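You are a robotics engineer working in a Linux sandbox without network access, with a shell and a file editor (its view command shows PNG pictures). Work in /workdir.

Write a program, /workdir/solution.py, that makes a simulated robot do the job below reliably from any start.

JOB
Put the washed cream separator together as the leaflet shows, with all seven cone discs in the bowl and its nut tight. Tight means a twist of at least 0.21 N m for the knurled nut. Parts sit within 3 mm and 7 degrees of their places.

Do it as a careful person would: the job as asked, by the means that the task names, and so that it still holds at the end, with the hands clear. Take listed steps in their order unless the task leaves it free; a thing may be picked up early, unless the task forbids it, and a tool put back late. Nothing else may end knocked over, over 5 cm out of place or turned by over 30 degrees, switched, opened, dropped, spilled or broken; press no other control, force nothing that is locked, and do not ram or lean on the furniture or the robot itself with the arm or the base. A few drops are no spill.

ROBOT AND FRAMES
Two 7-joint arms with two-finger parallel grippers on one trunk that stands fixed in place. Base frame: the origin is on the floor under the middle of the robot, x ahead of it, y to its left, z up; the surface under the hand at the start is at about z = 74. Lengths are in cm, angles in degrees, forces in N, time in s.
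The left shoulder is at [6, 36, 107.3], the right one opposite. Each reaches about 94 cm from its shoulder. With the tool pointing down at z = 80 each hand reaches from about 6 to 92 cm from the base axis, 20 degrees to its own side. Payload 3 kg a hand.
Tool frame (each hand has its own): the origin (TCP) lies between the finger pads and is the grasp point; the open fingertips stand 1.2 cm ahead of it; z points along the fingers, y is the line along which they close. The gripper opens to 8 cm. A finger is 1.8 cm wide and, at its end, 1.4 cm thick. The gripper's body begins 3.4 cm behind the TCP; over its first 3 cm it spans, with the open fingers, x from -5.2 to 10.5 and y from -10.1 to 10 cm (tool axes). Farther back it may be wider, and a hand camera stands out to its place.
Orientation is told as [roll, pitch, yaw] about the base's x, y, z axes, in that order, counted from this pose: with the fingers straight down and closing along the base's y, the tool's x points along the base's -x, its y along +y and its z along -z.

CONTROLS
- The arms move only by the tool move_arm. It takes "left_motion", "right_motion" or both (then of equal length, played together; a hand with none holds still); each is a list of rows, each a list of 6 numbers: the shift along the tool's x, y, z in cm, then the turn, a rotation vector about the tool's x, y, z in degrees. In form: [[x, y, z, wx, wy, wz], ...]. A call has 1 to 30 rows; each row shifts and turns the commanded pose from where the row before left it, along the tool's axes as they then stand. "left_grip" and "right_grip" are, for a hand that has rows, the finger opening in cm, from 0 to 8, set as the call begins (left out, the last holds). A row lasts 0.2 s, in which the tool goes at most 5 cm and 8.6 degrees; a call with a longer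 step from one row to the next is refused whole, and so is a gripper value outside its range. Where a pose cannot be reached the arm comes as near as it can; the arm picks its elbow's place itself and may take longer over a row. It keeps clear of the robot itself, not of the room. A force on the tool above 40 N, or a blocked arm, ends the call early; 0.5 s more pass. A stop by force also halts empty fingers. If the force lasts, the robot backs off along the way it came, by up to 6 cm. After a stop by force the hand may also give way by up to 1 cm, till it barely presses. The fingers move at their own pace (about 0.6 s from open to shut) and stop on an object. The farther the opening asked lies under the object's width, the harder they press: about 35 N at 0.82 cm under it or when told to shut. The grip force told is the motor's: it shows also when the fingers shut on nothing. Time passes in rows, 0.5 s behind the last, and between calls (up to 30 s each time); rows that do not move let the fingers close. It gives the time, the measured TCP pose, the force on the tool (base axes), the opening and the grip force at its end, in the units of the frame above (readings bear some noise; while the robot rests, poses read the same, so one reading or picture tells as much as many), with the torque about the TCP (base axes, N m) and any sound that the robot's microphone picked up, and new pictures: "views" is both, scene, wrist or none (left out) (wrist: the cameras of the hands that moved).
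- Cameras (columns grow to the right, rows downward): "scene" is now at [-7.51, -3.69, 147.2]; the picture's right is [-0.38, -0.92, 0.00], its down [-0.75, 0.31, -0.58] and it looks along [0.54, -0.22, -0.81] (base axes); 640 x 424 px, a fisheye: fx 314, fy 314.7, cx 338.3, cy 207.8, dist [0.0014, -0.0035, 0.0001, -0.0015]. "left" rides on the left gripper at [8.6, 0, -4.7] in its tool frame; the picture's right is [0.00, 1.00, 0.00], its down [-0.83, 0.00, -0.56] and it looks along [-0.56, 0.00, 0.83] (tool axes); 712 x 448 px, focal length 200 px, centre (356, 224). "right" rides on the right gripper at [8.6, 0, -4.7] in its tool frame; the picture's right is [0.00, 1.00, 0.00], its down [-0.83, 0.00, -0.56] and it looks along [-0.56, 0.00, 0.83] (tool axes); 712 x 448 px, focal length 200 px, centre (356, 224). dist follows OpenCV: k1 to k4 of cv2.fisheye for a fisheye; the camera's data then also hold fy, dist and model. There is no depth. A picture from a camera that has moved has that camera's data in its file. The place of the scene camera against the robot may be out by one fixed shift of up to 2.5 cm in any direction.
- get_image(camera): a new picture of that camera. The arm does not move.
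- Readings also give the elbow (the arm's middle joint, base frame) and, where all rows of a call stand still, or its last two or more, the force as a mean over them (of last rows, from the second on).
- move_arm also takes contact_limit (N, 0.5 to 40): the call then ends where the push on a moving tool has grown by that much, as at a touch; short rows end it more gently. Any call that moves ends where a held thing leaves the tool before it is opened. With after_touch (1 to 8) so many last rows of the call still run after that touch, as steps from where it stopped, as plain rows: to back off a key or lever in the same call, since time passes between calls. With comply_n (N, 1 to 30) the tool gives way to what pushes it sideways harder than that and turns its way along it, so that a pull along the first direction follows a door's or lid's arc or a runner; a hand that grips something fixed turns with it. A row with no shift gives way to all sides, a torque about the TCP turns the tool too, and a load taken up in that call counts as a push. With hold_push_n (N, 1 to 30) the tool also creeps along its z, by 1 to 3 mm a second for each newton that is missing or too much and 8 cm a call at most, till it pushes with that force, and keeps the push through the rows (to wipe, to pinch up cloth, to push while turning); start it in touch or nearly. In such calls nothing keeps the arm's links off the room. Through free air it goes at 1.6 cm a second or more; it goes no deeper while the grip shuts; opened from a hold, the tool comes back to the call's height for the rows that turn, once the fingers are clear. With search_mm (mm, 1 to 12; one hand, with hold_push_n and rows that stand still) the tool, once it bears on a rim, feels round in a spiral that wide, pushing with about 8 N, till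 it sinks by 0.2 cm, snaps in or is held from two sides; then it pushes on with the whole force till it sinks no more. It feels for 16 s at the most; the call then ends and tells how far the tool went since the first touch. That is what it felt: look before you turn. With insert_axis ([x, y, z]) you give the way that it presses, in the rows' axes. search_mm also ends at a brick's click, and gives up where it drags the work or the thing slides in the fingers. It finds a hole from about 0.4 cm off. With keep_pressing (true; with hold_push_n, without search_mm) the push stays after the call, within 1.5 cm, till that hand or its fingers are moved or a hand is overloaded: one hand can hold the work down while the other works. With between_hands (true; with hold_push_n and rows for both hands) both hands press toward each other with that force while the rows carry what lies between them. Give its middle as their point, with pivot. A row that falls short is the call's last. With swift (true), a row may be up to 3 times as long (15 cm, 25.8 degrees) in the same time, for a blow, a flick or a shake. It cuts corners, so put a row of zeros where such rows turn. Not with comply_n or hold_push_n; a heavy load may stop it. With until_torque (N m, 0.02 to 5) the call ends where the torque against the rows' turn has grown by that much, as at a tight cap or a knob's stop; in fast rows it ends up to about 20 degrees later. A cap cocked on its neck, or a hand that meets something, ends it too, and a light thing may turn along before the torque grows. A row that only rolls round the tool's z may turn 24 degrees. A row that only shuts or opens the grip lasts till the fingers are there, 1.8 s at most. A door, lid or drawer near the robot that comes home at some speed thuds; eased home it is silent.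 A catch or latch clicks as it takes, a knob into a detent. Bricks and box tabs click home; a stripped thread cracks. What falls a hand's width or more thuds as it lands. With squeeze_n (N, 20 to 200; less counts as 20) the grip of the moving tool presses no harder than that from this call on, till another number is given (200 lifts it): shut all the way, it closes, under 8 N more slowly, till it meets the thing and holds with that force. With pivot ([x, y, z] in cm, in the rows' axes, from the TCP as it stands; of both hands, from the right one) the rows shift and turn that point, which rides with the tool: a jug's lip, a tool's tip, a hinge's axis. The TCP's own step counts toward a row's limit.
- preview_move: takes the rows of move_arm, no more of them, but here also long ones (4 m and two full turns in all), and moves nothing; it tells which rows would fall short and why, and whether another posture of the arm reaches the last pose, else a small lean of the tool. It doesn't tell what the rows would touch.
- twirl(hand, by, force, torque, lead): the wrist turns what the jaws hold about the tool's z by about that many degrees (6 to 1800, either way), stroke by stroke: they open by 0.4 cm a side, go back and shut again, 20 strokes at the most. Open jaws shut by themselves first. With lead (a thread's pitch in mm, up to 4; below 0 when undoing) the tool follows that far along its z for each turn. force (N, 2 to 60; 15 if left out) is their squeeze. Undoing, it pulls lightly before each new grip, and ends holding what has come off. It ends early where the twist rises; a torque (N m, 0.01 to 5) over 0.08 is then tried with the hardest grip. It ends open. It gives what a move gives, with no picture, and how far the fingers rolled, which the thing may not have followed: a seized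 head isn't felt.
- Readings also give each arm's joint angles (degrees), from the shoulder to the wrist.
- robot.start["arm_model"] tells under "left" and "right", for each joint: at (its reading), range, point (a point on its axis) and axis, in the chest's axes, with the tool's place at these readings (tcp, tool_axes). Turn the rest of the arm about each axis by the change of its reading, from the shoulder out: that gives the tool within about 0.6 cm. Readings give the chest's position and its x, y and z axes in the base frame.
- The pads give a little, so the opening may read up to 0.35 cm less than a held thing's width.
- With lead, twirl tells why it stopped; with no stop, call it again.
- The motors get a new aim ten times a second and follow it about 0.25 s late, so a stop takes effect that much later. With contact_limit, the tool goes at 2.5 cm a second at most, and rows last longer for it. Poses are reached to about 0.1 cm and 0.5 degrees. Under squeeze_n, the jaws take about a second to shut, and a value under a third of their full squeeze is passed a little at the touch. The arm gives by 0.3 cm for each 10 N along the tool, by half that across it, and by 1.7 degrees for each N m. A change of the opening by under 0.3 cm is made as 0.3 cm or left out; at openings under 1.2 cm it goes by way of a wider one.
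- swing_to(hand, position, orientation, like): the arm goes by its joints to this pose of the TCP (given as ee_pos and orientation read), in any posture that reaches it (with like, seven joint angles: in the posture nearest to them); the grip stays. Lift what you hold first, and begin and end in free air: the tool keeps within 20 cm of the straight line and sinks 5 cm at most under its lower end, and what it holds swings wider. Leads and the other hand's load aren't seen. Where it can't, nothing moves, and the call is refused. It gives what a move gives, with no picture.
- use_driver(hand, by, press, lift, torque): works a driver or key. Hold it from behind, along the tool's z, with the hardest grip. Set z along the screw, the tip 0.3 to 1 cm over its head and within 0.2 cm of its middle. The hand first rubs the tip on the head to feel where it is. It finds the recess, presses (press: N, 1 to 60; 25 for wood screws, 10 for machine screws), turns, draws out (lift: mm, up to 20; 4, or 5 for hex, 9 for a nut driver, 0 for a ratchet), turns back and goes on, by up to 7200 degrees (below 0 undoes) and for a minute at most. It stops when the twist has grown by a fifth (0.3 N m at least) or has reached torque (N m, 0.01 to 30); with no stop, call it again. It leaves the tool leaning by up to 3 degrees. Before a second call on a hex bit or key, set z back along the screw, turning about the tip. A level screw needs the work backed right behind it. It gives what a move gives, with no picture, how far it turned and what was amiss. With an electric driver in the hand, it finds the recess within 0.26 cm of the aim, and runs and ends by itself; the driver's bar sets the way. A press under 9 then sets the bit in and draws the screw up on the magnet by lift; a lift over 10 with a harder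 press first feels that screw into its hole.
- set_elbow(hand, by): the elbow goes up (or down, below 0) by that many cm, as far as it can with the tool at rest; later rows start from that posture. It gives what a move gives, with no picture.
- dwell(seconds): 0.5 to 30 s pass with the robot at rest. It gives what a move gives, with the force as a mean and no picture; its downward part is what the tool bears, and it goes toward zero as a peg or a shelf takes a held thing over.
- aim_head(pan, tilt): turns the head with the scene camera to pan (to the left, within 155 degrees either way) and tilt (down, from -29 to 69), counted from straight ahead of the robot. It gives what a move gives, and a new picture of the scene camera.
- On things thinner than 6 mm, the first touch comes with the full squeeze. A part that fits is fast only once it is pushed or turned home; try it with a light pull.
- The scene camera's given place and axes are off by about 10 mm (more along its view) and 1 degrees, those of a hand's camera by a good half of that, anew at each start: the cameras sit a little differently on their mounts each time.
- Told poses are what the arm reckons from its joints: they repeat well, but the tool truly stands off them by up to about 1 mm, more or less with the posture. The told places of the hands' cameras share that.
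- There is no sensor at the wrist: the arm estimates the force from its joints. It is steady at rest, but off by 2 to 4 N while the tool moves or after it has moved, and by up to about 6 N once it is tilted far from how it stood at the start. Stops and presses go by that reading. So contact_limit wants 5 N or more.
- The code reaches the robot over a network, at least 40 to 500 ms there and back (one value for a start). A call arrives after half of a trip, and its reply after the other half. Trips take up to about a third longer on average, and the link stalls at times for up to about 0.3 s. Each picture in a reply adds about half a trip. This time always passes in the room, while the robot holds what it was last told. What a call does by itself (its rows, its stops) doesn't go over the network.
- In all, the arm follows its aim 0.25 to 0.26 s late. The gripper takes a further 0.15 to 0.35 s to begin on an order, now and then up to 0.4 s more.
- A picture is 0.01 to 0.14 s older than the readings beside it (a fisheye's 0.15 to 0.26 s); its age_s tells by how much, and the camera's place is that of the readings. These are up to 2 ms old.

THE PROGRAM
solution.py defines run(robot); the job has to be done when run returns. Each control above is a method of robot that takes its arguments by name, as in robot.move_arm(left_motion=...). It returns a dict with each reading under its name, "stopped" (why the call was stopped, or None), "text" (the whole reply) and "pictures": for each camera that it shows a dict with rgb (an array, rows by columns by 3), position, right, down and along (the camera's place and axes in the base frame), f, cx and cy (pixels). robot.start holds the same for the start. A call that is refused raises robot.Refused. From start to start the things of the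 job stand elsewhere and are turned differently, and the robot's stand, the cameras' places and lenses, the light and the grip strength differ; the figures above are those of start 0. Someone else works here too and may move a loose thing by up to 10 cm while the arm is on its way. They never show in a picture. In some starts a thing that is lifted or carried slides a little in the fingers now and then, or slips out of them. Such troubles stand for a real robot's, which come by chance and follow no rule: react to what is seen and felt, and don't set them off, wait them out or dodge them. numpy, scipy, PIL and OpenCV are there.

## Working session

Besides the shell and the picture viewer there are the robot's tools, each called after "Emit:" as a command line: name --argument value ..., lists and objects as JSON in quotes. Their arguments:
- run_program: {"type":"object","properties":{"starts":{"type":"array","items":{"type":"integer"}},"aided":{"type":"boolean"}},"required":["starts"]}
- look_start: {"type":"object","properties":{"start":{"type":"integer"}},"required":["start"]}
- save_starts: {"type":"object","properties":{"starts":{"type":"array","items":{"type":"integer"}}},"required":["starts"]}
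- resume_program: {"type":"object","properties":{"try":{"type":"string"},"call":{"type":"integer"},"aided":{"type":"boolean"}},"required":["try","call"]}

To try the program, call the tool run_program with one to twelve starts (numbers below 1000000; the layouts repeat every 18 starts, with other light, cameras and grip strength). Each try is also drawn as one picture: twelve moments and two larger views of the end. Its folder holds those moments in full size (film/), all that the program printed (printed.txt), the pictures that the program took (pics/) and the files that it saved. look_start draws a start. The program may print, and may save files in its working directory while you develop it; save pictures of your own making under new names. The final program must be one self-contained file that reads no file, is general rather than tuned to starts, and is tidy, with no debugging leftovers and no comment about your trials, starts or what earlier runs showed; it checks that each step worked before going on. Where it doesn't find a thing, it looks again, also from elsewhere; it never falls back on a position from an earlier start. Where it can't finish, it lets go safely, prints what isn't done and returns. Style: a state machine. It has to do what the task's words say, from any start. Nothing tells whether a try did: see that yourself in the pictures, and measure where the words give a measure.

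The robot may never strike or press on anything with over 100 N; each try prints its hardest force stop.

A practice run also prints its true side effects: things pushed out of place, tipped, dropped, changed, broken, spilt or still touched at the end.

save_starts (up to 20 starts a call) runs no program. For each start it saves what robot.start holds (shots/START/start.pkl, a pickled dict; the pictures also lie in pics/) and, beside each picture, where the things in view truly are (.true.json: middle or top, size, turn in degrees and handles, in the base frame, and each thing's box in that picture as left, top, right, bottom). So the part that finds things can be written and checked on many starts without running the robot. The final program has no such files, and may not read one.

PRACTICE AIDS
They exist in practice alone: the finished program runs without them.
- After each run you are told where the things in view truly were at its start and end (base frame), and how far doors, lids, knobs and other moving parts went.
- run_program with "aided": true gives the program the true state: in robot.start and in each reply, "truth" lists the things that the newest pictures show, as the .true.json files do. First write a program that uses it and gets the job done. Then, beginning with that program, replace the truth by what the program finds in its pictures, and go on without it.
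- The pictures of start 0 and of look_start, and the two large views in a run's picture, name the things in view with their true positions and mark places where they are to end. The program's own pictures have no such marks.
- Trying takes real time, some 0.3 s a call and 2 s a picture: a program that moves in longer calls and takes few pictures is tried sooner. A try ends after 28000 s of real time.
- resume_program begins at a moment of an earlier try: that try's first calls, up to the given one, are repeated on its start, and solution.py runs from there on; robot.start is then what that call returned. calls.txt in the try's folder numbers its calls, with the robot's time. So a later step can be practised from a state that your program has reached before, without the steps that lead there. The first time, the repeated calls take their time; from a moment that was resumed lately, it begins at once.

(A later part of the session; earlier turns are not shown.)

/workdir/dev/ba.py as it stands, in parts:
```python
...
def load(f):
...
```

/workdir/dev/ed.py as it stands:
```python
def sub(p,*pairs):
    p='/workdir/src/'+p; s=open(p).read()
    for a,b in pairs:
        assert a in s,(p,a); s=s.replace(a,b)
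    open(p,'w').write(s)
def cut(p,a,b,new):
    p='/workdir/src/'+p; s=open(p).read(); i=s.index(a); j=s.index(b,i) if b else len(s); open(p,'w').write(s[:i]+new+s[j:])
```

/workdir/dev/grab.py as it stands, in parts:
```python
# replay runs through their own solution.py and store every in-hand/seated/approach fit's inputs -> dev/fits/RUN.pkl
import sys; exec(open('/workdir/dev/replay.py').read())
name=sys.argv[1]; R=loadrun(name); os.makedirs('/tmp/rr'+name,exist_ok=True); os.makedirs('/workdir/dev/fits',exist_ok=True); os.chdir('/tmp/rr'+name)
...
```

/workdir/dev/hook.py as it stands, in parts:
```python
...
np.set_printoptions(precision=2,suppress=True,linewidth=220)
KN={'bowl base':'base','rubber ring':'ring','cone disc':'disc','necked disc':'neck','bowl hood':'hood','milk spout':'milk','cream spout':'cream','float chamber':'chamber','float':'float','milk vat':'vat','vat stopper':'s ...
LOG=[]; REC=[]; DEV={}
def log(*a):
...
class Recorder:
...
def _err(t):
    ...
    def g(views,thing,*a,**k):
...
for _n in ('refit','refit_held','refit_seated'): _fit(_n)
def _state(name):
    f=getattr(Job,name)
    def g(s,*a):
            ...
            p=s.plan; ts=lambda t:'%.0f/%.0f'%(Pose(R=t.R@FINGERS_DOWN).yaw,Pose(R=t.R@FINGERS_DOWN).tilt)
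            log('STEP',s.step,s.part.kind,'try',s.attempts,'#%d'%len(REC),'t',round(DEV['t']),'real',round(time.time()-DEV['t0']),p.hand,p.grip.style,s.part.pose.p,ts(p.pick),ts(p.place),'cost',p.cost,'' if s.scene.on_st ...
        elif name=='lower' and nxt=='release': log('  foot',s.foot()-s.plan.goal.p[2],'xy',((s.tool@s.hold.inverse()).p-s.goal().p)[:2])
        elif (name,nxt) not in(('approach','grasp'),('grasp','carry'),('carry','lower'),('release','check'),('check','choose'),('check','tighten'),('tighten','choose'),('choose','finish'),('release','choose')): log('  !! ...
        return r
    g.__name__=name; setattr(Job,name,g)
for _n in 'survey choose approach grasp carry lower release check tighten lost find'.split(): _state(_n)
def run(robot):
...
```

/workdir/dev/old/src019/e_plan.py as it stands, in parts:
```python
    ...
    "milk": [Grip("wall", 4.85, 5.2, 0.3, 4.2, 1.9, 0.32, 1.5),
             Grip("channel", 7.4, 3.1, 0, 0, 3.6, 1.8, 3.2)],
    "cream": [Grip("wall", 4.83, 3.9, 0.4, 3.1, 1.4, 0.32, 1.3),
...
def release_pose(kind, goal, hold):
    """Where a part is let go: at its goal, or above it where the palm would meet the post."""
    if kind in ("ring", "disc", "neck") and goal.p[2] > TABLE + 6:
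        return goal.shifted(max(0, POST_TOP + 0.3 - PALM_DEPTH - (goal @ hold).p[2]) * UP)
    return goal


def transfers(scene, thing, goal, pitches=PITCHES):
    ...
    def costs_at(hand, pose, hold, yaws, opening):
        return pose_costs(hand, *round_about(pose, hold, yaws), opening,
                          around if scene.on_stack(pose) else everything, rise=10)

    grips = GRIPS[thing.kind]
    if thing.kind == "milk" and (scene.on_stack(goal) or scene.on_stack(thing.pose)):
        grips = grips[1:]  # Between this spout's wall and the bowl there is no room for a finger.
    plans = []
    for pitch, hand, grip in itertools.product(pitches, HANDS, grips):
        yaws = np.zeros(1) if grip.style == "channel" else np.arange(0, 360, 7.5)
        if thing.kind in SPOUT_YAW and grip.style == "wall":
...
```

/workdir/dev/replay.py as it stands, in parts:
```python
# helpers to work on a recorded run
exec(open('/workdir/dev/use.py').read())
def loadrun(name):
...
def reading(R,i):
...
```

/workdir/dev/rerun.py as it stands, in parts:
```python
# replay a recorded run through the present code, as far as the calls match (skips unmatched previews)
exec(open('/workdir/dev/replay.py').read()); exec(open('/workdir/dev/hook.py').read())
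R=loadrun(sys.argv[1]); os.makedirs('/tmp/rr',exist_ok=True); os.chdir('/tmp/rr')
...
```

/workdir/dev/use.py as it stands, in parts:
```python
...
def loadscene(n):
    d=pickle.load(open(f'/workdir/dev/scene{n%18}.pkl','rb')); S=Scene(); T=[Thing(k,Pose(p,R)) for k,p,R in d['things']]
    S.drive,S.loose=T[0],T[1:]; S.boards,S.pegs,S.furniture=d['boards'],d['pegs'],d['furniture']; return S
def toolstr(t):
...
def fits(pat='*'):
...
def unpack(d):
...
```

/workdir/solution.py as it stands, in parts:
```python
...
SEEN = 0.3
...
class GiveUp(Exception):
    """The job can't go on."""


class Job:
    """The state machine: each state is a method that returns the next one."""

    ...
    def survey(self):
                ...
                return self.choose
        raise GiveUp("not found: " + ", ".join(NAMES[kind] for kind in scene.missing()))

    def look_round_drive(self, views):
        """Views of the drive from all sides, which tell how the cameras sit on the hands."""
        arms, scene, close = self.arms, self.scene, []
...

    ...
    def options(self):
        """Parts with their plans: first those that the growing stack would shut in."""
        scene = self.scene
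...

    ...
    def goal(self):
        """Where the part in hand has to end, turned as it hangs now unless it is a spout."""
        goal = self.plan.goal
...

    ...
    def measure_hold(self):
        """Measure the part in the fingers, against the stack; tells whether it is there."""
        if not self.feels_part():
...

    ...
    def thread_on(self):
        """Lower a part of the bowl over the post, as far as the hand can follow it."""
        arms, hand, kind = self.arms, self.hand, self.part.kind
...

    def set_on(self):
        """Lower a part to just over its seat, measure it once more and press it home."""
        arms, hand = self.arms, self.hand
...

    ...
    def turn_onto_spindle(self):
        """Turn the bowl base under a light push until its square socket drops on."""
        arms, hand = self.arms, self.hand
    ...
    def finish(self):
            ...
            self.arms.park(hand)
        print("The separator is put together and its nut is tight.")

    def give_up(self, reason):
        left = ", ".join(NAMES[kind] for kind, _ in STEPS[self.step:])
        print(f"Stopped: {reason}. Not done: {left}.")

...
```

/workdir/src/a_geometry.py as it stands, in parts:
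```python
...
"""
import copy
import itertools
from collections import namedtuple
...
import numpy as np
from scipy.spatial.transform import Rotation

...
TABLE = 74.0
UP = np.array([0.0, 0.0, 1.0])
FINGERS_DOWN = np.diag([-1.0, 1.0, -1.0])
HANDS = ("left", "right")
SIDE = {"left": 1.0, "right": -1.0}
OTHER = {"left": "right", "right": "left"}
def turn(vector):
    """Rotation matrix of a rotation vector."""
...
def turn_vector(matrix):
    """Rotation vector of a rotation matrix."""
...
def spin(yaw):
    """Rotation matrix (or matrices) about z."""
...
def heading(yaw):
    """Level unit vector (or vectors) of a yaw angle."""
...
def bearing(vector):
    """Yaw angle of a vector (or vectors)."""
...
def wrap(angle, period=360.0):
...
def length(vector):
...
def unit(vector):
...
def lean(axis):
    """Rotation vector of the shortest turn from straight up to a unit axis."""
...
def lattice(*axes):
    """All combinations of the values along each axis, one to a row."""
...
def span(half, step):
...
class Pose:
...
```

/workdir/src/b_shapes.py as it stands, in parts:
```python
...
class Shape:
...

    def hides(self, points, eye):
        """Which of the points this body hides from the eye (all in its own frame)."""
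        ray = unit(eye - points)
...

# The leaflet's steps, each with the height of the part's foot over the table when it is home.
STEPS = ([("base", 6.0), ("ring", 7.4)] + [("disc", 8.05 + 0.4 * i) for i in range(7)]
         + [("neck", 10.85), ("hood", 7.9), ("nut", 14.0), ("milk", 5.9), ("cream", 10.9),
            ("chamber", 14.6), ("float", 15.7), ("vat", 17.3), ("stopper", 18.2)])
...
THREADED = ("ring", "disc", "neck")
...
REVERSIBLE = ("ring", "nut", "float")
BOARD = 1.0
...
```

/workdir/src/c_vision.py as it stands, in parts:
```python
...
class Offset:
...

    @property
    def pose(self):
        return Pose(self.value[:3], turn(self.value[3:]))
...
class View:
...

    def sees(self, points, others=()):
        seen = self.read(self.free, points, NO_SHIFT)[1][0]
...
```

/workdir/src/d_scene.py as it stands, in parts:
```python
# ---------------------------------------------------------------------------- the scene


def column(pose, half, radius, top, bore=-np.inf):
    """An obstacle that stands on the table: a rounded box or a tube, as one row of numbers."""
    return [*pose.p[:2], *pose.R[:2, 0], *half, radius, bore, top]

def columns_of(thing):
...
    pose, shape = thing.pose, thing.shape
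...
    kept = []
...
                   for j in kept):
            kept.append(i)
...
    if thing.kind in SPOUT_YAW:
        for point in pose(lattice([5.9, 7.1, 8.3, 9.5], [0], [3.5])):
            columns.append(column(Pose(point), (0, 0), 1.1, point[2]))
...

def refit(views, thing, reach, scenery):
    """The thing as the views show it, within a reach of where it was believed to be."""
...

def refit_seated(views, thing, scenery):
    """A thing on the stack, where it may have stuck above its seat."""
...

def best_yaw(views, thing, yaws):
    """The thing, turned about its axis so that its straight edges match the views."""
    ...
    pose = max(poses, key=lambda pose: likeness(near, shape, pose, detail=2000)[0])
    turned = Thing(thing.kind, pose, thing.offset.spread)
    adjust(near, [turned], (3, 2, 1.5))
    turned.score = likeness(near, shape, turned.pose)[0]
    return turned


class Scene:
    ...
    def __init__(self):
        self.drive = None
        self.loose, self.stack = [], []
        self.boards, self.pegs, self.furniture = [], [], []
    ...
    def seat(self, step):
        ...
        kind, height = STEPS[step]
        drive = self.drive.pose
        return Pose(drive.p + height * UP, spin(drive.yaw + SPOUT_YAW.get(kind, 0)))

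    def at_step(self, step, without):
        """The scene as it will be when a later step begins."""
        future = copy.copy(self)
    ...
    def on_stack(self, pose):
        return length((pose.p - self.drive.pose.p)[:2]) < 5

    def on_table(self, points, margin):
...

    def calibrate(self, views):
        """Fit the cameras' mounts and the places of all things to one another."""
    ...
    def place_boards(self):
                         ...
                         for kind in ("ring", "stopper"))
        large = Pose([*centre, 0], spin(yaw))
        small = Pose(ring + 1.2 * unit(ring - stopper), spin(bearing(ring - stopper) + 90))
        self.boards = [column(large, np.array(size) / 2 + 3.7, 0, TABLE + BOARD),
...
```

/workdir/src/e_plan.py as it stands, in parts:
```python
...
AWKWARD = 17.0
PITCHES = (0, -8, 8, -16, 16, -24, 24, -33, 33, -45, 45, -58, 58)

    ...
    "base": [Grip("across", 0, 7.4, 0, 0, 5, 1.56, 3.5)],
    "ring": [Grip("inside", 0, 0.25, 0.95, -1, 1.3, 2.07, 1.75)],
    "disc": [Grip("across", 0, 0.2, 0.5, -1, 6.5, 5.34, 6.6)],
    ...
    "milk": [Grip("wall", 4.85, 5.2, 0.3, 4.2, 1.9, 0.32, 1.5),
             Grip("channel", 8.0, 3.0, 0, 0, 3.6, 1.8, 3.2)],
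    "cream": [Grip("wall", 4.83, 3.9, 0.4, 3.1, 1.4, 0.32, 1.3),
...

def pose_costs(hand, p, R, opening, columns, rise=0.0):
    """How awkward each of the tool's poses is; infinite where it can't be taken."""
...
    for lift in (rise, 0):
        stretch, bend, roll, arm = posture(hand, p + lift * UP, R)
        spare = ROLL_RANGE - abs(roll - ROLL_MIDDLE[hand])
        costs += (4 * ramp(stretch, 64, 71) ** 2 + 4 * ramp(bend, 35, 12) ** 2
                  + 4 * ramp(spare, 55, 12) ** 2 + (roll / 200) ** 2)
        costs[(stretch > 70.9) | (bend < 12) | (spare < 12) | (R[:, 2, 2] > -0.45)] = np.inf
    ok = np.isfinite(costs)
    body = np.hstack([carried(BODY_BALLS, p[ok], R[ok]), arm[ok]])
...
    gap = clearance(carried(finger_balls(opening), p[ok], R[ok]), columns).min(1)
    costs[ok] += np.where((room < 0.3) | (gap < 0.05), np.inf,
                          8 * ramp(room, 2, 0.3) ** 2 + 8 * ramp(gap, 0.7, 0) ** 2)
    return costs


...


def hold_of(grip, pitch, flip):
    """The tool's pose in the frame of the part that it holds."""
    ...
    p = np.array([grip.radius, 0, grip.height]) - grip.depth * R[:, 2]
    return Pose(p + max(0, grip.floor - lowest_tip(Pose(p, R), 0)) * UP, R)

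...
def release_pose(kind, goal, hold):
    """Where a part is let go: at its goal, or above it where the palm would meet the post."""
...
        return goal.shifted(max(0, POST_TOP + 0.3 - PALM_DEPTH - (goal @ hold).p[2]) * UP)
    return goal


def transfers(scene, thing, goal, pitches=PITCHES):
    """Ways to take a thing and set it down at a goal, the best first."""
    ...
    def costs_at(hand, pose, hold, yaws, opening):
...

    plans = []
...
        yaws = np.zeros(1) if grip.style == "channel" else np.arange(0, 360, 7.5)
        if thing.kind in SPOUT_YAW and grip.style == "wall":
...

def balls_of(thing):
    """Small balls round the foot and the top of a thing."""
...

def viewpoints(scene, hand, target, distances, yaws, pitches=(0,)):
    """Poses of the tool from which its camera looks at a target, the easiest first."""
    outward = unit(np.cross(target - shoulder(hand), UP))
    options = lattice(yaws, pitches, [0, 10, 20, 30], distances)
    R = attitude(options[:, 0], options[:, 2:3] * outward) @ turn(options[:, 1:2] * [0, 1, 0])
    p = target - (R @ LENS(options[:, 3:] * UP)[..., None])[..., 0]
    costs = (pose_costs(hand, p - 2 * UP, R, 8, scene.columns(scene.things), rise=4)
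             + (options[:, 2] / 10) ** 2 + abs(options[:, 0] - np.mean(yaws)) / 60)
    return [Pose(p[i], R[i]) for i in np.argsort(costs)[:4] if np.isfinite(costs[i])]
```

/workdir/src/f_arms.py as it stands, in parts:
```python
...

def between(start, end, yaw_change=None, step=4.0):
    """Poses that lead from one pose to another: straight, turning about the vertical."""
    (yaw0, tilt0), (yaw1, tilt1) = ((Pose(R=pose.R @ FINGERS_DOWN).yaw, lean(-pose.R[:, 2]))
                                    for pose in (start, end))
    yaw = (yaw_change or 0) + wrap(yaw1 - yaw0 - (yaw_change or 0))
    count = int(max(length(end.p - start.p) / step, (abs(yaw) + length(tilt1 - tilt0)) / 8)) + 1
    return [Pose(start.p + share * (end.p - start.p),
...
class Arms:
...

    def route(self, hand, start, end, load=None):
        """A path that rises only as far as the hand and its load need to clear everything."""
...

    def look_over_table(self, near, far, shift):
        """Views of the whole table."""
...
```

```bash
cd /workdir; export OMP_NUM_THREADS=1; cat > /tmp/e.py <<'E'
exec(open('/workdir/dev/ed.py').read())
cut('d_scene.py','def tubes_of(','    if thing.kind in SPOUT_YAW:\n        for point','''def columns_of(thing):
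    """A few columns that cover a thing in its present pose; a casing's wall is a tube."""
    pose, shape = thing.pose, thing.shape
    radii, heights = np.vstack([shape.outline, np.mean(shape.sides, 1)]).T
    centres = pose(np.outer(heights, UP))
    tops = centres[:, 2] + radii * np.sin(np.radians(pose.tilt))
    wall = (thing.kind in CASINGS and pose.tilt < 3) & (radii > 4.5) & (heights > 1.5)
    bores = np.where(wall, radii - 0.32, -np.inf)
    kept = []
    for i in np.argsort(-tops - radii):
        if not any(tops[j] > tops[i] - 0.2 and bores[j] <= bores[i] + 0.4
                   and radii[j] + 0.2 > radii[i] + length(centres[i, :2] - centres[j, :2])
                   for j in kept):
            kept.append(i)
    columns = [column(Pose(centres[i]), (0, 0), radii[i], tops[i], bores[i]) for i in kept]
''')
sub('b_shapes.py',('REVERSIBLE =','CASINGS = ("milk", "cream", "chamber", "vat")\nREVERSIBLE ='))
cut('e_plan.py','def pose_costs(','def hold_of(','''def pose_costs(hand, p, R, opening, columns, rise=0.0):
    """How awkward each of the tool's poses is; infinite where it can't be taken."""
    costs = 4 * ramp(-SIDE[hand] * p[:, 1], 8, 30)
    for lift in (rise, 0):
        stretch, bend, roll, arm = posture(hand, p + lift * UP, R)
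        spare = ROLL_RANGE - abs(roll - ROLL_MIDDLE[hand])
        costs += (4 * ramp(stretch, 64, 71) ** 2 + 4 * ramp(bend, 35, 12) ** 2
                  + 4 * ramp(spare, 55, 12) ** 2 + (roll / 200) ** 2)
        costs[(stretch > 70.9) | (bend < 12) | (spare < 12) | (R[:, 2, 2] > -0.45)] = np.inf
    ok = np.isfinite(costs)
    body = np.hstack([carried(BODY_BALLS, p[ok], R[ok]), arm[ok]])
    room = np.minimum(clearance(body, columns), body[..., 2] - body[..., 3] - TABLE).min(1)
    gap = clearance(carried(finger_balls(opening), p[ok], R[ok]), columns).min(1)
    costs[ok] += np.where((room < 0.3) | (gap < 0.05), np.inf,
                          8 * ramp(room, 2, 0.3) ** 2 + 8 * ramp(gap, 0.7, 0) ** 2)
    return costs


def touches(balls, p, R, things):
    """For each of the tool's poses, whether the balls that it carries touch any of the things."""
    columns = [row for thing in things for row in columns_of(thing)]
    return clearance(carried(balls, p, R), columns).min(1) < 0


''')
sub('e_plan.py',('''        return pose_costs(hand, *round_about(pose, hold, yaws), opening,
                          around if scene.on_stack(pose) else everything, rise=10)

    grips = GRIPS[thing.kind]
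    if thing.kind == "milk" and (scene.on_stack(goal) or scene.on_stack(thing.pose)):
        grips = grips[1:]  # Between this spout's wall and the bowl there is no room for a finger.
    plans = []
    for pitch, hand, grip in itertools.product(pitches, HANDS, grips):
''','''        p, R = round_about(pose, hold, yaws)
        if not scene.on_stack(pose):
            return pose_costs(hand, p, R, opening, everything, rise=10)
        tight = touches(np.vstack([BODY_BALLS, finger_balls(opening)]), p, R, scene.stack)
        return np.where(tight, np.inf, pose_costs(hand, p, R, opening, around, rise=10))

    plans = []
    for pitch, hand, grip in itertools.product(pitches, HANDS, GRIPS[thing.kind]):
'''),
('Grip("channel", 7.4, 3.1, 0, 0, 3.6, 1.8, 3.2)','Grip("channel", 8.0, 3.0, 0, 0, 3.6, 1.8, 3.2)'),
('''    if kind in ("ring", "disc", "neck") and goal.p[2] > TABLE + 6:
        return goal.shifted(max(0, POST_TOP + 0.3 - PALM_DEPTH - (goal @ hold).p[2]) * UP)
''','''    if kind in THREADED and goal.p[2] > TABLE + 6:
        return goal.shifted(max(0, POST_TOP + 0.3 - PALM_DEPTH - (goal @ hold).p[2]) * UP)
'''))
E
python3 /tmp/e.py; cat > dev/t_plan.py <<'E'
exec(open('/workdir/dev/use.py').read())
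class Rb: start={}
for n in (map(int,sys.argv[1:]) if sys.argv[1:] else range(18)):
    J=Job(Rb); S=J.scene=loadscene(n); o=''; t0=time.time()
    while J.step<len(STEPS):
        x=next(J.options(),None); k=STEPS[J.step][0]
        if not x: o+=k+':NONE '; t=J.loose_parts(J.step)[0]
        else:
            t,P=x; J.plan=P; tilt=Pose(R=P.place.R@FINGERS_DOWN).tilt
            o+=(t.kind[:2]+':' if t.kind!='disc' else '')+P.hand[0].upper()+(f"{tilt:.0f}" if tilt>1 else '')+(f"({P.cost:.0f})" if P.cost>6 else '')+('* ' if not S.on_stack(P.goal) else ' ')
            if not S.on_stack(P.goal): S.loose[S.loose.index(t)]=Thing(t.kind,P.goal); continue
        S.loose.remove(t); S.stack.append(Thing(k,S.seat(J.step))); J.step+=1
    print(n,o,round(time.time()-t0),flush=True)
E
python3 dev/t_plan.py
```

```text
Traceback (most recent call last):
  File "/workdir/dev/t_plan.py", line 6, in <module>
    x=next(J.options(),None); k=STEPS[J.step][0]
  File "<string>", line 1291, in options
  File "<string>", line 995, in transfers
  File "<string>", line 982, in costs_at
  File "<string>", line 935, in pose_costs
  File "<string>", line 636, in clearance
ValueError: setting an array element with a sequence. The requested array has an inhomogeneous shape after 1 dimensions. The detected shape was (48,) + inhomogeneous part.
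```

```bash
cd /workdir && export OMP_NUM_THREADS=1; sed -i "s/S.boards,S.pegs,S.furniture=d\['boards'\],d\['pegs'\],d\['furniture'\]/S.boards,S.pegs,S.furniture=([[*c[:7],-np.inf,c[-1]] for c in d[k]] for k in ('boards','pegs','furniture'))/" dev/use.py; python3 dev/t_plan.py
```

```text
0 ba:R8 ri:L L L L L L L L ne:L ho:L nu:L mi:R cr:R ch:R fl:R8 va:R st:L8  9
1 ba:L ri:L L L8 L8 L8 L8 L8 L8 ne:R ho:L nu:L16 mi:R(7) cr:R8 ch:R fl:R16(7) va:R st:L  11
2 nu:R24(16)* ba:R ri:L L L L L L L L ne:L ho:L nu:L mi:R* mi:L cr:R ch:R fl:R va:R st:L  29
3 nu:L24(13)* ba:L ri:L L8 L8 L8 L8 L8 L8 L8 ne:L8 ho:L nu:L8 mi:R(9) cr:R8 ch:R8 fl:R8 va:R st:L  13
4 ba:L24(16) ri:L8 R R R R L8 L8 L8 ne:R ho:L8 nu:R8 mi:R cr:R ch:R fl:R16(12) va:R st:L8  10
5 mi:R* ba:L16(8) ri:L L L L L L L8 L8 ne:L ho:L8 nu:L16 mi:L cr:R ch:R fl:R8 va:R st:L  18
6 ba:L33(23) ri:L L L L L L L L ne:L ho:L24(14) nu:L mi:R cr:R ch:R fl:R8 va:R st:L8  10
7 ba:R8 ri:L L L L L L L L ne:L ho:L nu:R mi:R cr:R ch:R fl:R va:R st:L8  10
8 mi:R* ba:L16(12) ri:L8 L L L L L8 L8 L8 ne:L hood:NONE nu:L mi:R cr:R ch:R fl:R16(12) va:R24(13) st:L8  50
9 mi:R* fl:L16(16)* ba:R8 ri:R16(11) R R R R R R R8(7) ne:R ho:L16(7) nu:R8 mi:R cr:R ch:R fl:L16(7) va:R st:R16(9)  23
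10 ba:R ri:L L8 L8 L8 R R R L8 ne:L8 ho:L8 nu:R mi:R(7) cr:R8 ch:R16 fl:L8(6) va:R st:L  11
11 mi:R(9)* ba:L ri:L L L L L L8 L8 L8 ne:L8 ho:L8 nu:L8 mi:L cr:R ch:R8 fl:R va:R st:L  20
12 ba:R8 ri:R8 R R R R R R R ne:R ho:L8 nu:R mi:R(7) cr:R8 ch:R fl:R8 va:R st:L8  8
13 mi:R(8)* ba:R ri:R R R R R R R R ne:R8 ho:L nu:L mi:R(6) cr:R8 ch:R8 fl:R16(9) va:R st:R  18
14 mi:R(7)* ba:L ri:L L L L R R R R ne:R ho:L nu:L8 mi:R cr:R16 ch:R8 fl:L8 va:R st:L  26
15 ba:R ri:R R R R R R R R ne:R8 ho:L nu:R mi:R(10) cr:R8 ch:R8 fl:R8 va:R st:R  8
16 mi:R(7)* ba:L ri:L L L8 L8 L8 L8 L8 L8 ne:L ho:L nu:L mi:R(6) cr:R8 ch:R8 fl:R8 va:R st:L  19
17 ba:L ri:L L L8 L8 L L8 L8 L8 ne:L8 ho:L8 nu:R mi:R cr:R8 ch:R8 fl:R16(7) va:R st:L  9
```

```bash
cd /workdir && export OMP_NUM_THREADS=1; grep "STEP" runs/018_start8/log.txt | grep -E "hood|ASIDE" | cut -c1-150; cat > /tmp/a.py <<'E'
exec(open('/workdir/dev/use.py').read())
class Rb: start={}
J=Job(Rb); S=J.scene=loadscene(8); t,P=next(J.options()); print(S.drive.pose.p,t.kind,t.pose.p,P.goal.p,P.goal.yaw)
print([(t.kind,t.pose.p[:2].round()) for t in S.loose if t.kind!='disc'])
h=J.loose_parts(10)[0]; F=S.at_step(10,h); print([(round(p.cost,1),p.hand,toolstr(p.pick),toolstr(p.place)) for p in transfers(F,h,S.seat(10))])
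print([(round(p.cost,1),p.hand,toolstr(p.pick),p.goal.p) for p in detours(S,h,10)[:3]])
E
python3 /tmp/a.py
```

```text
STEP 0 hood try 1 #33 t 191 real 993 left across [87.47  1.6  74.02] -22/33 -135/33 cost 21.91 ASIDE [59.    6.01 73.98]
STEP 0 milk try 1 #45 t 229 real 1046 right wall [ 76.13 -19.1   74.04] -10/0 30/0 cost 4.49 ASIDE [ 72.96 -24.01  73.99]
STEP 10 hood try 1 #216 t 593 real 1529 right across [59.    6.01 73.98] 37/0 30/0 cost 0.22 
[71.02 -2.05 73.95] milk [ 76.15 -19.16  73.97] [ 73.01 -24.05  73.91] 135.0
[('ring', array([77., 23.])), ('neck', array([54., 15.])), ('stopper', array([79., 29.])), ('float', array([61., -2.])), ('chamber', array([ 61., -38.])), ('hood', array([88.,  2.])), ('nut', array([54.,  2.])), ('vat', array([ 94., -36.])), ('cream', array([ 58., -14.])), ('milk', array([ 76., -19.])), ('base', array([90., 26.]))]
[]
[]
```

```bash
cd /workdir && export OMP_NUM_THREADS=1; cat > /tmp/a.py <<'E'
exec(open('/workdir/dev/use.py').read())
def why(S,t):
  cols=S.columns(S.others(t)); g=GRIPS[t.kind][0]
  for hand in HANDS:
    for pitch in (-58,-45,-39,-33,-28,-24,-16,16,24,28,33,39,45,58):
        p,R=round_about(t.pose,hold_of(g,pitch,0),np.arange(0,360,7.5))
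        st,be,ro,arm=posture(hand,p,R); st2,be2,_,_=posture(hand,p+10*UP,R); st=np.maximum(st,st2); be=np.minimum(be,be2)
        body=np.hstack([carried(BODY_BALLS,p,R),arm]); room=np.minimum(clearance(body,cols),body[...,2]-body[...,3]-TABLE); sp=ROLL_RANGE-abs(ro-ROLL_MIDDLE[hand])
        ok=(st<70.9)&(be>12)&(sp>12)
        if ok.any(): i=np.where(ok,room.min(1),-99).argmax(); print(hand,pitch,ok.sum(),'room %.1f ball %d stretch %.1f'%(room[i].min(),room[i].argmin(),st[i]),toolstr(Pose(p[i],R[i])),pose_costs(hand,p,R,g.before,cols,10).min())
S=loadscene(8); h=[t for t in S.loose if t.kind=='hood'][0]; why(S,h); print(np.array(S.furniture[0]))
d=next(fits('018_start8')); print(np.array(d['fixed'][2][0]),d['thing'][1])
E
python3 /tmp/a.py
```

```text
left -39 5 room 2.6 ball 29 stretch 70.3 -30/39 8.777598030245096
left 39 3 room 4.0 ball 33 stretch 70.4 165/39 9.606657920271068
[104.82   6.15   1.     0.03   8.5   21.1    0.     -inf  77.1 ]
[104.79   6.18   1.     0.03   8.5   21.1    0.    77.1 ] [87.47  1.6  74.02]
```

```bash
cd /workdir && export OMP_NUM_THREADS=1; cat > /tmp/e.py <<'E'
exec(open('/workdir/dev/ed.py').read())
sub('e_plan.py',('PITCHES = (0, -8, 8, -16, 16, -24, 24, -33, 33, -45, 45, -58, 58)','PITCHES = [0] + [way * pitch for pitch in (8, 16, 23, 29, 34, 39, 45, 52, 58) for way in (-1, 1)]'),
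('''        costs += (4 * ramp(stretch, 64, 71) ** 2 + 4 * ramp(bend, 35, 12) ** 2
                  + 4 * ramp(spare, 55, 12) ** 2 + (roll / 200) ** 2)
        costs[(stretch > 70.9) | (bend < 12) | (spare < 12) | (R[:, 2, 2] > -0.45)] = np.inf
''','''        costs += (4 * ramp(stretch, 64, 71) ** 2 + 8 * ramp(stretch, 70.8, 71.6)
                  + 4 * ramp(bend, 35, 12) ** 2 + 8 * ramp(bend, 12, 4)
                  + 4 * ramp(spare, 55, 12) ** 2 + (roll / 200) ** 2)
        costs[(stretch > 71.6) | (bend < 4) | (spare < 12) | (R[:, 2, 2] > -0.45)] = np.inf
'''))
E
python3 /tmp/e.py; python3 dev/t_plan.py 8 6 4; cat > /tmp/a.py <<'E'
exec(open('/workdir/dev/replay.py').read())
import collections
# neighbours in approach views, seated heights
N=collections.defaultdict(list); Z=collections.defaultdict(list)
for d in fits('019*'):
    if d['name']=='refit_seated' and d['score']>.3:
        f=Pose(*d['found'][1:]); Z[d['thing'][0]].append((f.p[2]-d['thing'][1][2],f.tilt))
    if d['name']=='refit' and d['step'] in(0,2,9,10,11,12,14):
        V,t,tool,oth,f=unpack(d); v=V[0]
        for o in oth[1+d['step']:]:
            sc=[x for x in oth+[f] if x is not o]; P,_=v.edges(o.shape,o.pose)
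            if length(o.pose.p-v.pose.p)<35 and v.sees(P,sc).mean()>.7:
                N[o.kind].append((likeness([v],o.shape,o.pose,lattice(span(.3,.15),span(.3,.15),[0]),sc).max(),likeness([v],o.shape,o.pose,lattice(span(.3,.15),span(.3,.15),[0])+5*heading(np.random.rand()*360),sc).max()))
for k,z in Z.items(): z=np.array(z); print(k,'dz',np.percentile(z[:,0],[0,50,100]),'tilt',z[:,1].max().round(1),'| nb',len(N[k]),*([np.percentile(np.array(N[k])[:,0],[0,5,50]),np.percentile(np.array(N[k])[:,1],[50,95,100])] if N[k] else []))
E
python3 /tmp/a.py
```

```text
8 ho:L34(24)* mi:R* ba:L23(12) ri:L8 L L L L L8 L8 L8 ne:L ho:L nu:L mi:R cr:R ch:R fl:R16(12) va:R23(12) st:L8  26
6 ba:L29(22) ri:L L L L L L L L ne:L ho:L23(16) nu:L mi:R cr:R ch:R fl:R8 va:R st:L8  8
4 ba:L23(16) ri:L8 R R R R L8 L8 L8 ne:R ho:L8 nu:R8 mi:R cr:R ch:R fl:R16(12) va:R st:L8  10
base dz [-0.02  0.04  0.11] tilt 0.4 | nb 0
ring dz [-0.04 -0.03  0.07] tilt 1.8 | nb 6 [0.63 0.64 0.7 ] [0.   0.06 0.06]
disc dz [-0.09  0.01  0.15] tilt 1.3 | nb 36 [0.51 0.52 0.61] [0.04 0.13 0.23]
neck dz [-0.1  -0.02  0.07] tilt 1.4 | nb 12 [0.53 0.54 0.66] [0.01 0.17 0.31]
hood dz [-0.01  0.03  0.1 ] tilt 0.8 | nb 4 [0.45 0.46 0.57] [0.   0.01 0.01]
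nut dz [0.02 0.1  0.16] tilt 2.4 | nb 11 [0.44 0.45 0.56] [0.   0.03 0.04]
milk dz [0.02 0.04 0.09] tilt 0.6 | nb 6 [0.53 0.54 0.58] [0.07 0.11 0.12]
cream dz [-0.03  0.01  0.05] tilt 1.0 | nb 14 [0.48 0.5  0.59] [0.04 0.12 0.14]
chamber dz [-0.02  0.01  0.04] tilt 0.3 | nb 0
float dz [-0.09 -0.06 -0.05] tilt 1.7 | nb 13 [0.43 0.49 0.58] [0.01 0.03 0.04]
vat dz [-0.06 -0.01  0.03] tilt 0.4 | nb 2 [0.52 0.52 0.55] [0.06 0.07 0.07]
stopper dz [-0.13 -0.04  0.04] tilt 0.7 | nb 12 [0.38 0.4  0.48] [0.02 0.04 0.04]
```

```bash
cd /workdir && export OMP_NUM_THREADS=1; cat > /tmp/e.py <<'E'
exec(open('/workdir/dev/ed.py').read())
sub('a_geometry.py',('import copy\n','import contextlib\nimport copy\n'),('from scipy.spatial.transform','from scipy.spatial import cKDTree\nfrom scipy.spatial.transform'),
('''    @property
    def tilt(self):''','''    def is_near(self, other, distance, angle):
        return (length(self.p - other.p) < distance
                and length(turn_vector(self.R.T @ other.R)) < angle)

    @property
    def tilt(self):'''))
sub('b_shapes.py',('("nut", 14.0)','("nut", 14.85)'),
("# The leaflet's steps, each with the height of the part's foot over the table when it is home.","# The leaflet's steps, each with the height over the table at which the part's foot is set."),
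('''    def hides(self, points, eye):
        """Which of the points this body''','''    def lowest(self, pose):
        """Height of the body's lowest point."""
        upright = pose.R[2, 2]
        return pose.p[2] + (self.outline @ [-length(pose.R[:2, 2]), upright]).min()

    def hides(self, points, eye):
        """Which of the points this body'''))
cut('d_scene.py','def refit(','def best_yaw(','''def fitted(views, thing, reaches, scenery):
    """The thing, fitted to the edges in the views and scored."""
    adjust(views, [thing], reaches, scenery)
    thing.score = likeness(views, thing.shape, thing.pose, scenery=scenery)[0]
    return thing


def refit(views, thing, reach, scenery):
    """The thing as the views show it, within a reach of where it was believed to be."""
    pose = thing.pose
    for half, step in ((reach, 0.15), (0.15, 0.05)):
        shifts = lattice(span(half, step), span(half, step), [0])
        pose = best_pose(views, thing.kind, [pose], shifts, scenery)
    if thing.kind == "base" or pose.tilt > 3:
        return fitted(views, Thing(thing.kind, pose, (1, 1, 0.3, 4, 4, 5)), (3, 2, 2, 1.5), scenery)
    return fitted(views, Thing(thing.kind, pose), (2, 1.5, 1.5), scenery)


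def refit_held(views, thing, tool, scenery):
    """A thing in the fingers, where it may have slid or swung between the pads."""
    swung = [tool @ Pose(R=turn([0, pitch, 0])) @ tool.inverse() @ thing.pose
             for pitch in span(24, 3)]
    down = lattice([0], [0], np.arange(-1.6, -0.2, 0.08))
    anywhere = lattice(span(1.2, 0.12), span(0.1, 0.1), span(1.2, 0.12)) @ tool.R.T
    best = None
    for poses, shifts, margin in (([thing.pose], NO_SHIFT, 0), ([thing.pose], down, 0.05),
                                  (swung, NO_SHIFT, 0.05), (swung, anywhere, 0.12)):
        pose = best_pose(views, thing.kind, poses, shifts, scenery)
        found = fitted(views, Thing(thing.kind, pose, (0.1, 0.1, 0.04, 1, 2, 1), tool),
                       (4, 3, 2, 1.5), scenery)
        if not best or found.score > max(SEEN, best.score + margin):
            best = found
    return best


def refit_seated(views, thing, scenery):
    """A thing on the stack, where it may have stuck above its seat."""
    play = 0.3 if thing.kind == "float" else 0.03
    shifts = lattice(span(3 * play, 0.2), span(3 * play, 0.2), np.arange(-0.6, 4, 0.08))
    pose = best_pose(views, thing.kind, [thing.pose], shifts, scenery)
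    if thing.kind in SPOUT_YAW:
        pose = best_yaw(views, Thing(thing.kind, pose), span(15, 1.5)).pose
    return fitted(views, Thing(thing.kind, pose, (play, play, 0.3, 3, 3, 3)), (3, 2, 1.5, 1.5),
                  scenery)


def fit_anyhow(views, kind, middle, scenery):
    """A thing of a kind that lies near a point in any attitude."""
    shape = SHAPES[kind]
    tilts = range(0, 91 if kind in REVERSIBLE else 181, 15)
    axes = [turn(tilt * heading(yaw)) for tilt in tilts
            for yaw in np.linspace(0, 360, 1 + int(22 * np.sin(np.radians(tilt))), endpoint=False)]
    half = 0.9 + 0.15 * max(2 * shape.radius, shape.height)
    coarse, fine = (lattice(*[span(reach, reach / count)] * 3)
                    for reach, count in ((half, 5), (half / 5, 2)))
    hits = []
    for R in axes:
        pose = Pose(middle - R[:, 2] * shape.height / 2, R)
        pose = pose.shifted(max(0, TABLE - shape.lowest(pose)) * UP)
        shifts = coarse[shape.lowest(pose) + coarse[:, 2] > TABLE - 0.5]
        scores = likeness(views, shape, pose, shifts, scenery, 70)
        hits.append((scores.max(), pose.shifted(shifts[scores.argmax()])))
    found = []
    for _, pose in sorted(hits, key=lambda hit: -hit[0])[:8] + hits[:1]:
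        for reaches in ((6, 4, 4, 3, 2), (3, 2, 1.5)):
            pose = best_pose(views, kind, [pose], fine, scenery)
            frame = Pose(pose(shape.height / 2 * UP))
            thing = fitted(views, Thing(kind, pose, (1, 1, 1, 9, 9, 9), frame), reaches, scenery)
            if kind in SPOUT_YAW:
                thing = best_yaw(views, thing, span(180, 4))
            pose = thing.pose
        found.append(thing)
    return max(found, key=lambda thing: thing.score)


''')
sub('d_scene.py',('- the scene\n\n','- the scene\n\nSEEN = 0.3\n\n'),
('''    turned = Thing(thing.kind, pose, thing.offset.spread)
    adjust(near, [turned], (3, 2, 1.5))
    turned.score = likeness(near, shape, turned.pose)[0]
    return turned
''','''    return fitted(near, Thing(thing.kind, pose), (3, 2, 1.5), ())
'''),
('''        self.drive = None
''','''        self.drive = self.holder = None
'''),
('''        drive = self.drive.pose
        return Pose(drive.p + height * UP, spin(drive.yaw + SPOUT_YAW.get(kind, 0)))
''','''        drive = self.drive.pose
        carriers = [drive] + [thing.pose for thing in self.stack if thing.kind in CASINGS]
        return Pose(carriers[-1].at_height(drive.p[2] + height).p,
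                    spin(drive.yaw + SPOUT_YAW.get(kind, 0)))
'''),
('''        return length((pose.p - self.drive.pose.p)[:2]) < 5
''','''        return length((pose.p - self.drive.pose.p)[:2]) < 5 and pose.p[2] > TABLE + 4
'''),
('''    def calibrate(self, views):''','''    def vanished(self, view, things):
        """Those of the things that the view ought to show clearly, and doesn't."""
        shifts = lattice(span(0.45, 0.15), span(0.45, 0.15), [0])
        return [thing for thing in things if length(thing.pose.p - view.pose.p) < 35
                and view.sees(view.edges(thing.shape, thing.pose)[0], self.others(thing)).mean() > 0.7
                and likeness([view], thing.shape, thing.pose, shifts, self.others(thing)).max() < 0.2]

    def strays(self, views, kind):
        """Middles of the patches of a kind's colour that no known thing accounts for."""
        shape, drive = SHAPES[kind], self.drive.pose
        points = drive(np.vstack([
            lattice(np.arange(-24, 40, 0.6), span(66, 0.6), np.arange(0.4, 6.5, 0.7)),
            lattice(span(7, 0.6), span(7, 0.6), np.arange(6.7, 26, 0.7))]))
        votes, vetoes = np.zeros((2, len(points)))
        for view in views:
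            colour, seen = view.read(view.tint(shape.colour, True), points, NO_SHIFT)
            votes += seen[0] & (colour[0] > 0.6)
        points = points[votes > 1]
        points = points[clearance(np.insert(points, 3, 0, axis=1), self.furniture) > 0.5]
        votes, vetoes = np.zeros((2, len(points)))
        for view in views:
            colour, seen = view.read(view.tint(shape.colour, True), points, NO_SHIFT)
            seen = seen[0] & (length(points - view.pose.p) < 55)
            known = view.read(view.cover(self.things), points, NO_SHIFT)[0][0] > 0
            votes += (seen & ~known) * ramp(colour[0], 0.4, 1)
            vetoes += seen & ~known & (colour[0] < 0.3)
        points = points[(votes > 1.5) & (votes > 5 * vetoes)]
        size, middles = np.hypot(shape.radius, shape.height / 2), []
        points = points[thin_out(points, 4000)]
        while len(points) > 5 and len(middles) < 4:
            middle = points[cKDTree(points).query_ball_point(points, size, return_length=True).argmax()]
            for _ in range(3):
                middle = points[length(points - middle) < 1.6 * size].mean(0)
            middles.append(middle)
            points = points[length(points - middle) > 1.6 * size]
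        return middles

    def calibrate(self, views):'''),
('''        large = Pose([*centre, 0], spin(yaw))
''','''        self.holder = Pose(stopper)
        large = Pose([*centre, 0], spin(yaw))
'''))
sub('c_vision.py',('''    def sees(self, points, others=()):''','''    def cover(self, things):
        """An image that marks the pixels which the things take up."""
        image = np.zeros(self.free.shape, np.uint8)
        for thing in things:
            shape = thing.shape
            blocks = [np.vstack([shape.circle(r, z, 2) for r, z in side]) for side in shape.sides]
            for block in blocks + [shape.edges[length(shape.edges[:, :2]) > shape.radius + 0.1]]:
                local = self.pose.local(thing.pose(block[:, :3]))
                if len(block) and local[:, 2].min() > 2:
                    corners = self.pixel(local).round().astype(np.int32)
                    cv2.fillConvexPoly(image, cv2.convexHull(corners), PACKING)
        return cv2.dilate(image, np.ones((9, 9), np.uint8))

    def sees(self, points, others=()):'''))
cut('e_plan.py','def transfers(','def balls_of(','''def cheapest_first(plans):
    return sorted(plans, key=lambda plan: plan.cost)


class Planner:
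    """The ways in which one thing of a scene can be moved."""

    def __init__(self, scene, thing):
        self.scene, self.thing, self.kind = scene, thing, thing.kind
        self.around = scene.columns([other for other in scene.loose if other is not thing])
        self.everything = scene.columns(scene.others(thing))

    def costs(self, hand, pose, hold, yaws, opening):
        """How awkward a hold is at each of the yaws round the thing at a pose."""
        p, R = round_about(pose, hold, yaws)
        fingers = finger_balls(opening)
        if self.scene.on_stack(pose):
            barred = touches(np.vstack([BODY_BALLS, fingers]), p, R, self.scene.stack)
            return np.where(barred, np.inf, pose_costs(hand, p, R, opening, self.around, 10))
        barred = (carried(fingers, p, R) @ [0, 0, 1, -1]).min(1) < TABLE - 0.75
        return np.where(barred, np.inf, pose_costs(hand, p, R, opening, self.everything, 10))

    def transfers(self, goal, pitches=PITCHES):
        """Ways to take the thing and set it down at a goal."""
        kind, start, plans = self.kind, self.thing.pose, []
        for pitch, hand, (rank, grip) in itertools.product(pitches, HANDS, enumerate(GRIPS[kind])):
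            yaws = np.zeros(1) if grip.style == "channel" else np.arange(0, 360, 7.5)
            if kind in SPOUT_YAW and grip.style == "wall":
                yaws = yaws[abs(wrap(yaws)) > 35]
            slant = abs(wrap(pitch, 180))
            price = (slant / 11) ** 2 + slant / 8 + 3 * rank
            if len(plans) > 3 and price > cheapest_first(plans)[3].cost:
                continue
            for flip in (0, 180) if grip.style == "wall" else (0,):
                hold = hold_of(grip, pitch, flip)
                end = release_pose(kind, goal, hold)
                placing = self.costs(hand, end, hold, yaws, grip.after)
                if kind == "base" and self.scene.on_stack(goal):
                    placing = (placing + np.roll(placing, 6) + np.roll(placing, -6)) / 3
                costs = price + self.costs(hand, start, hold, yaws, grip.before)[:, None] + placing
                if kind in SPOUT_YAW:
                    costs[~np.eye(len(yaws), dtype=bool)] = np.inf
                i, j = np.unravel_index(costs.argmin(), costs.shape)
                if np.isfinite(costs[i, j]):
                    first, last = Pose(R=spin(yaws[i])) @ hold, Pose(R=spin(yaws[j])) @ hold
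                    plans.append(Plan(costs[i, j], hand, grip, first, start @ first, end @ last,
                                      goal))
        return cheapest_first(plans)

    def cost_at_step(self, step, pose):
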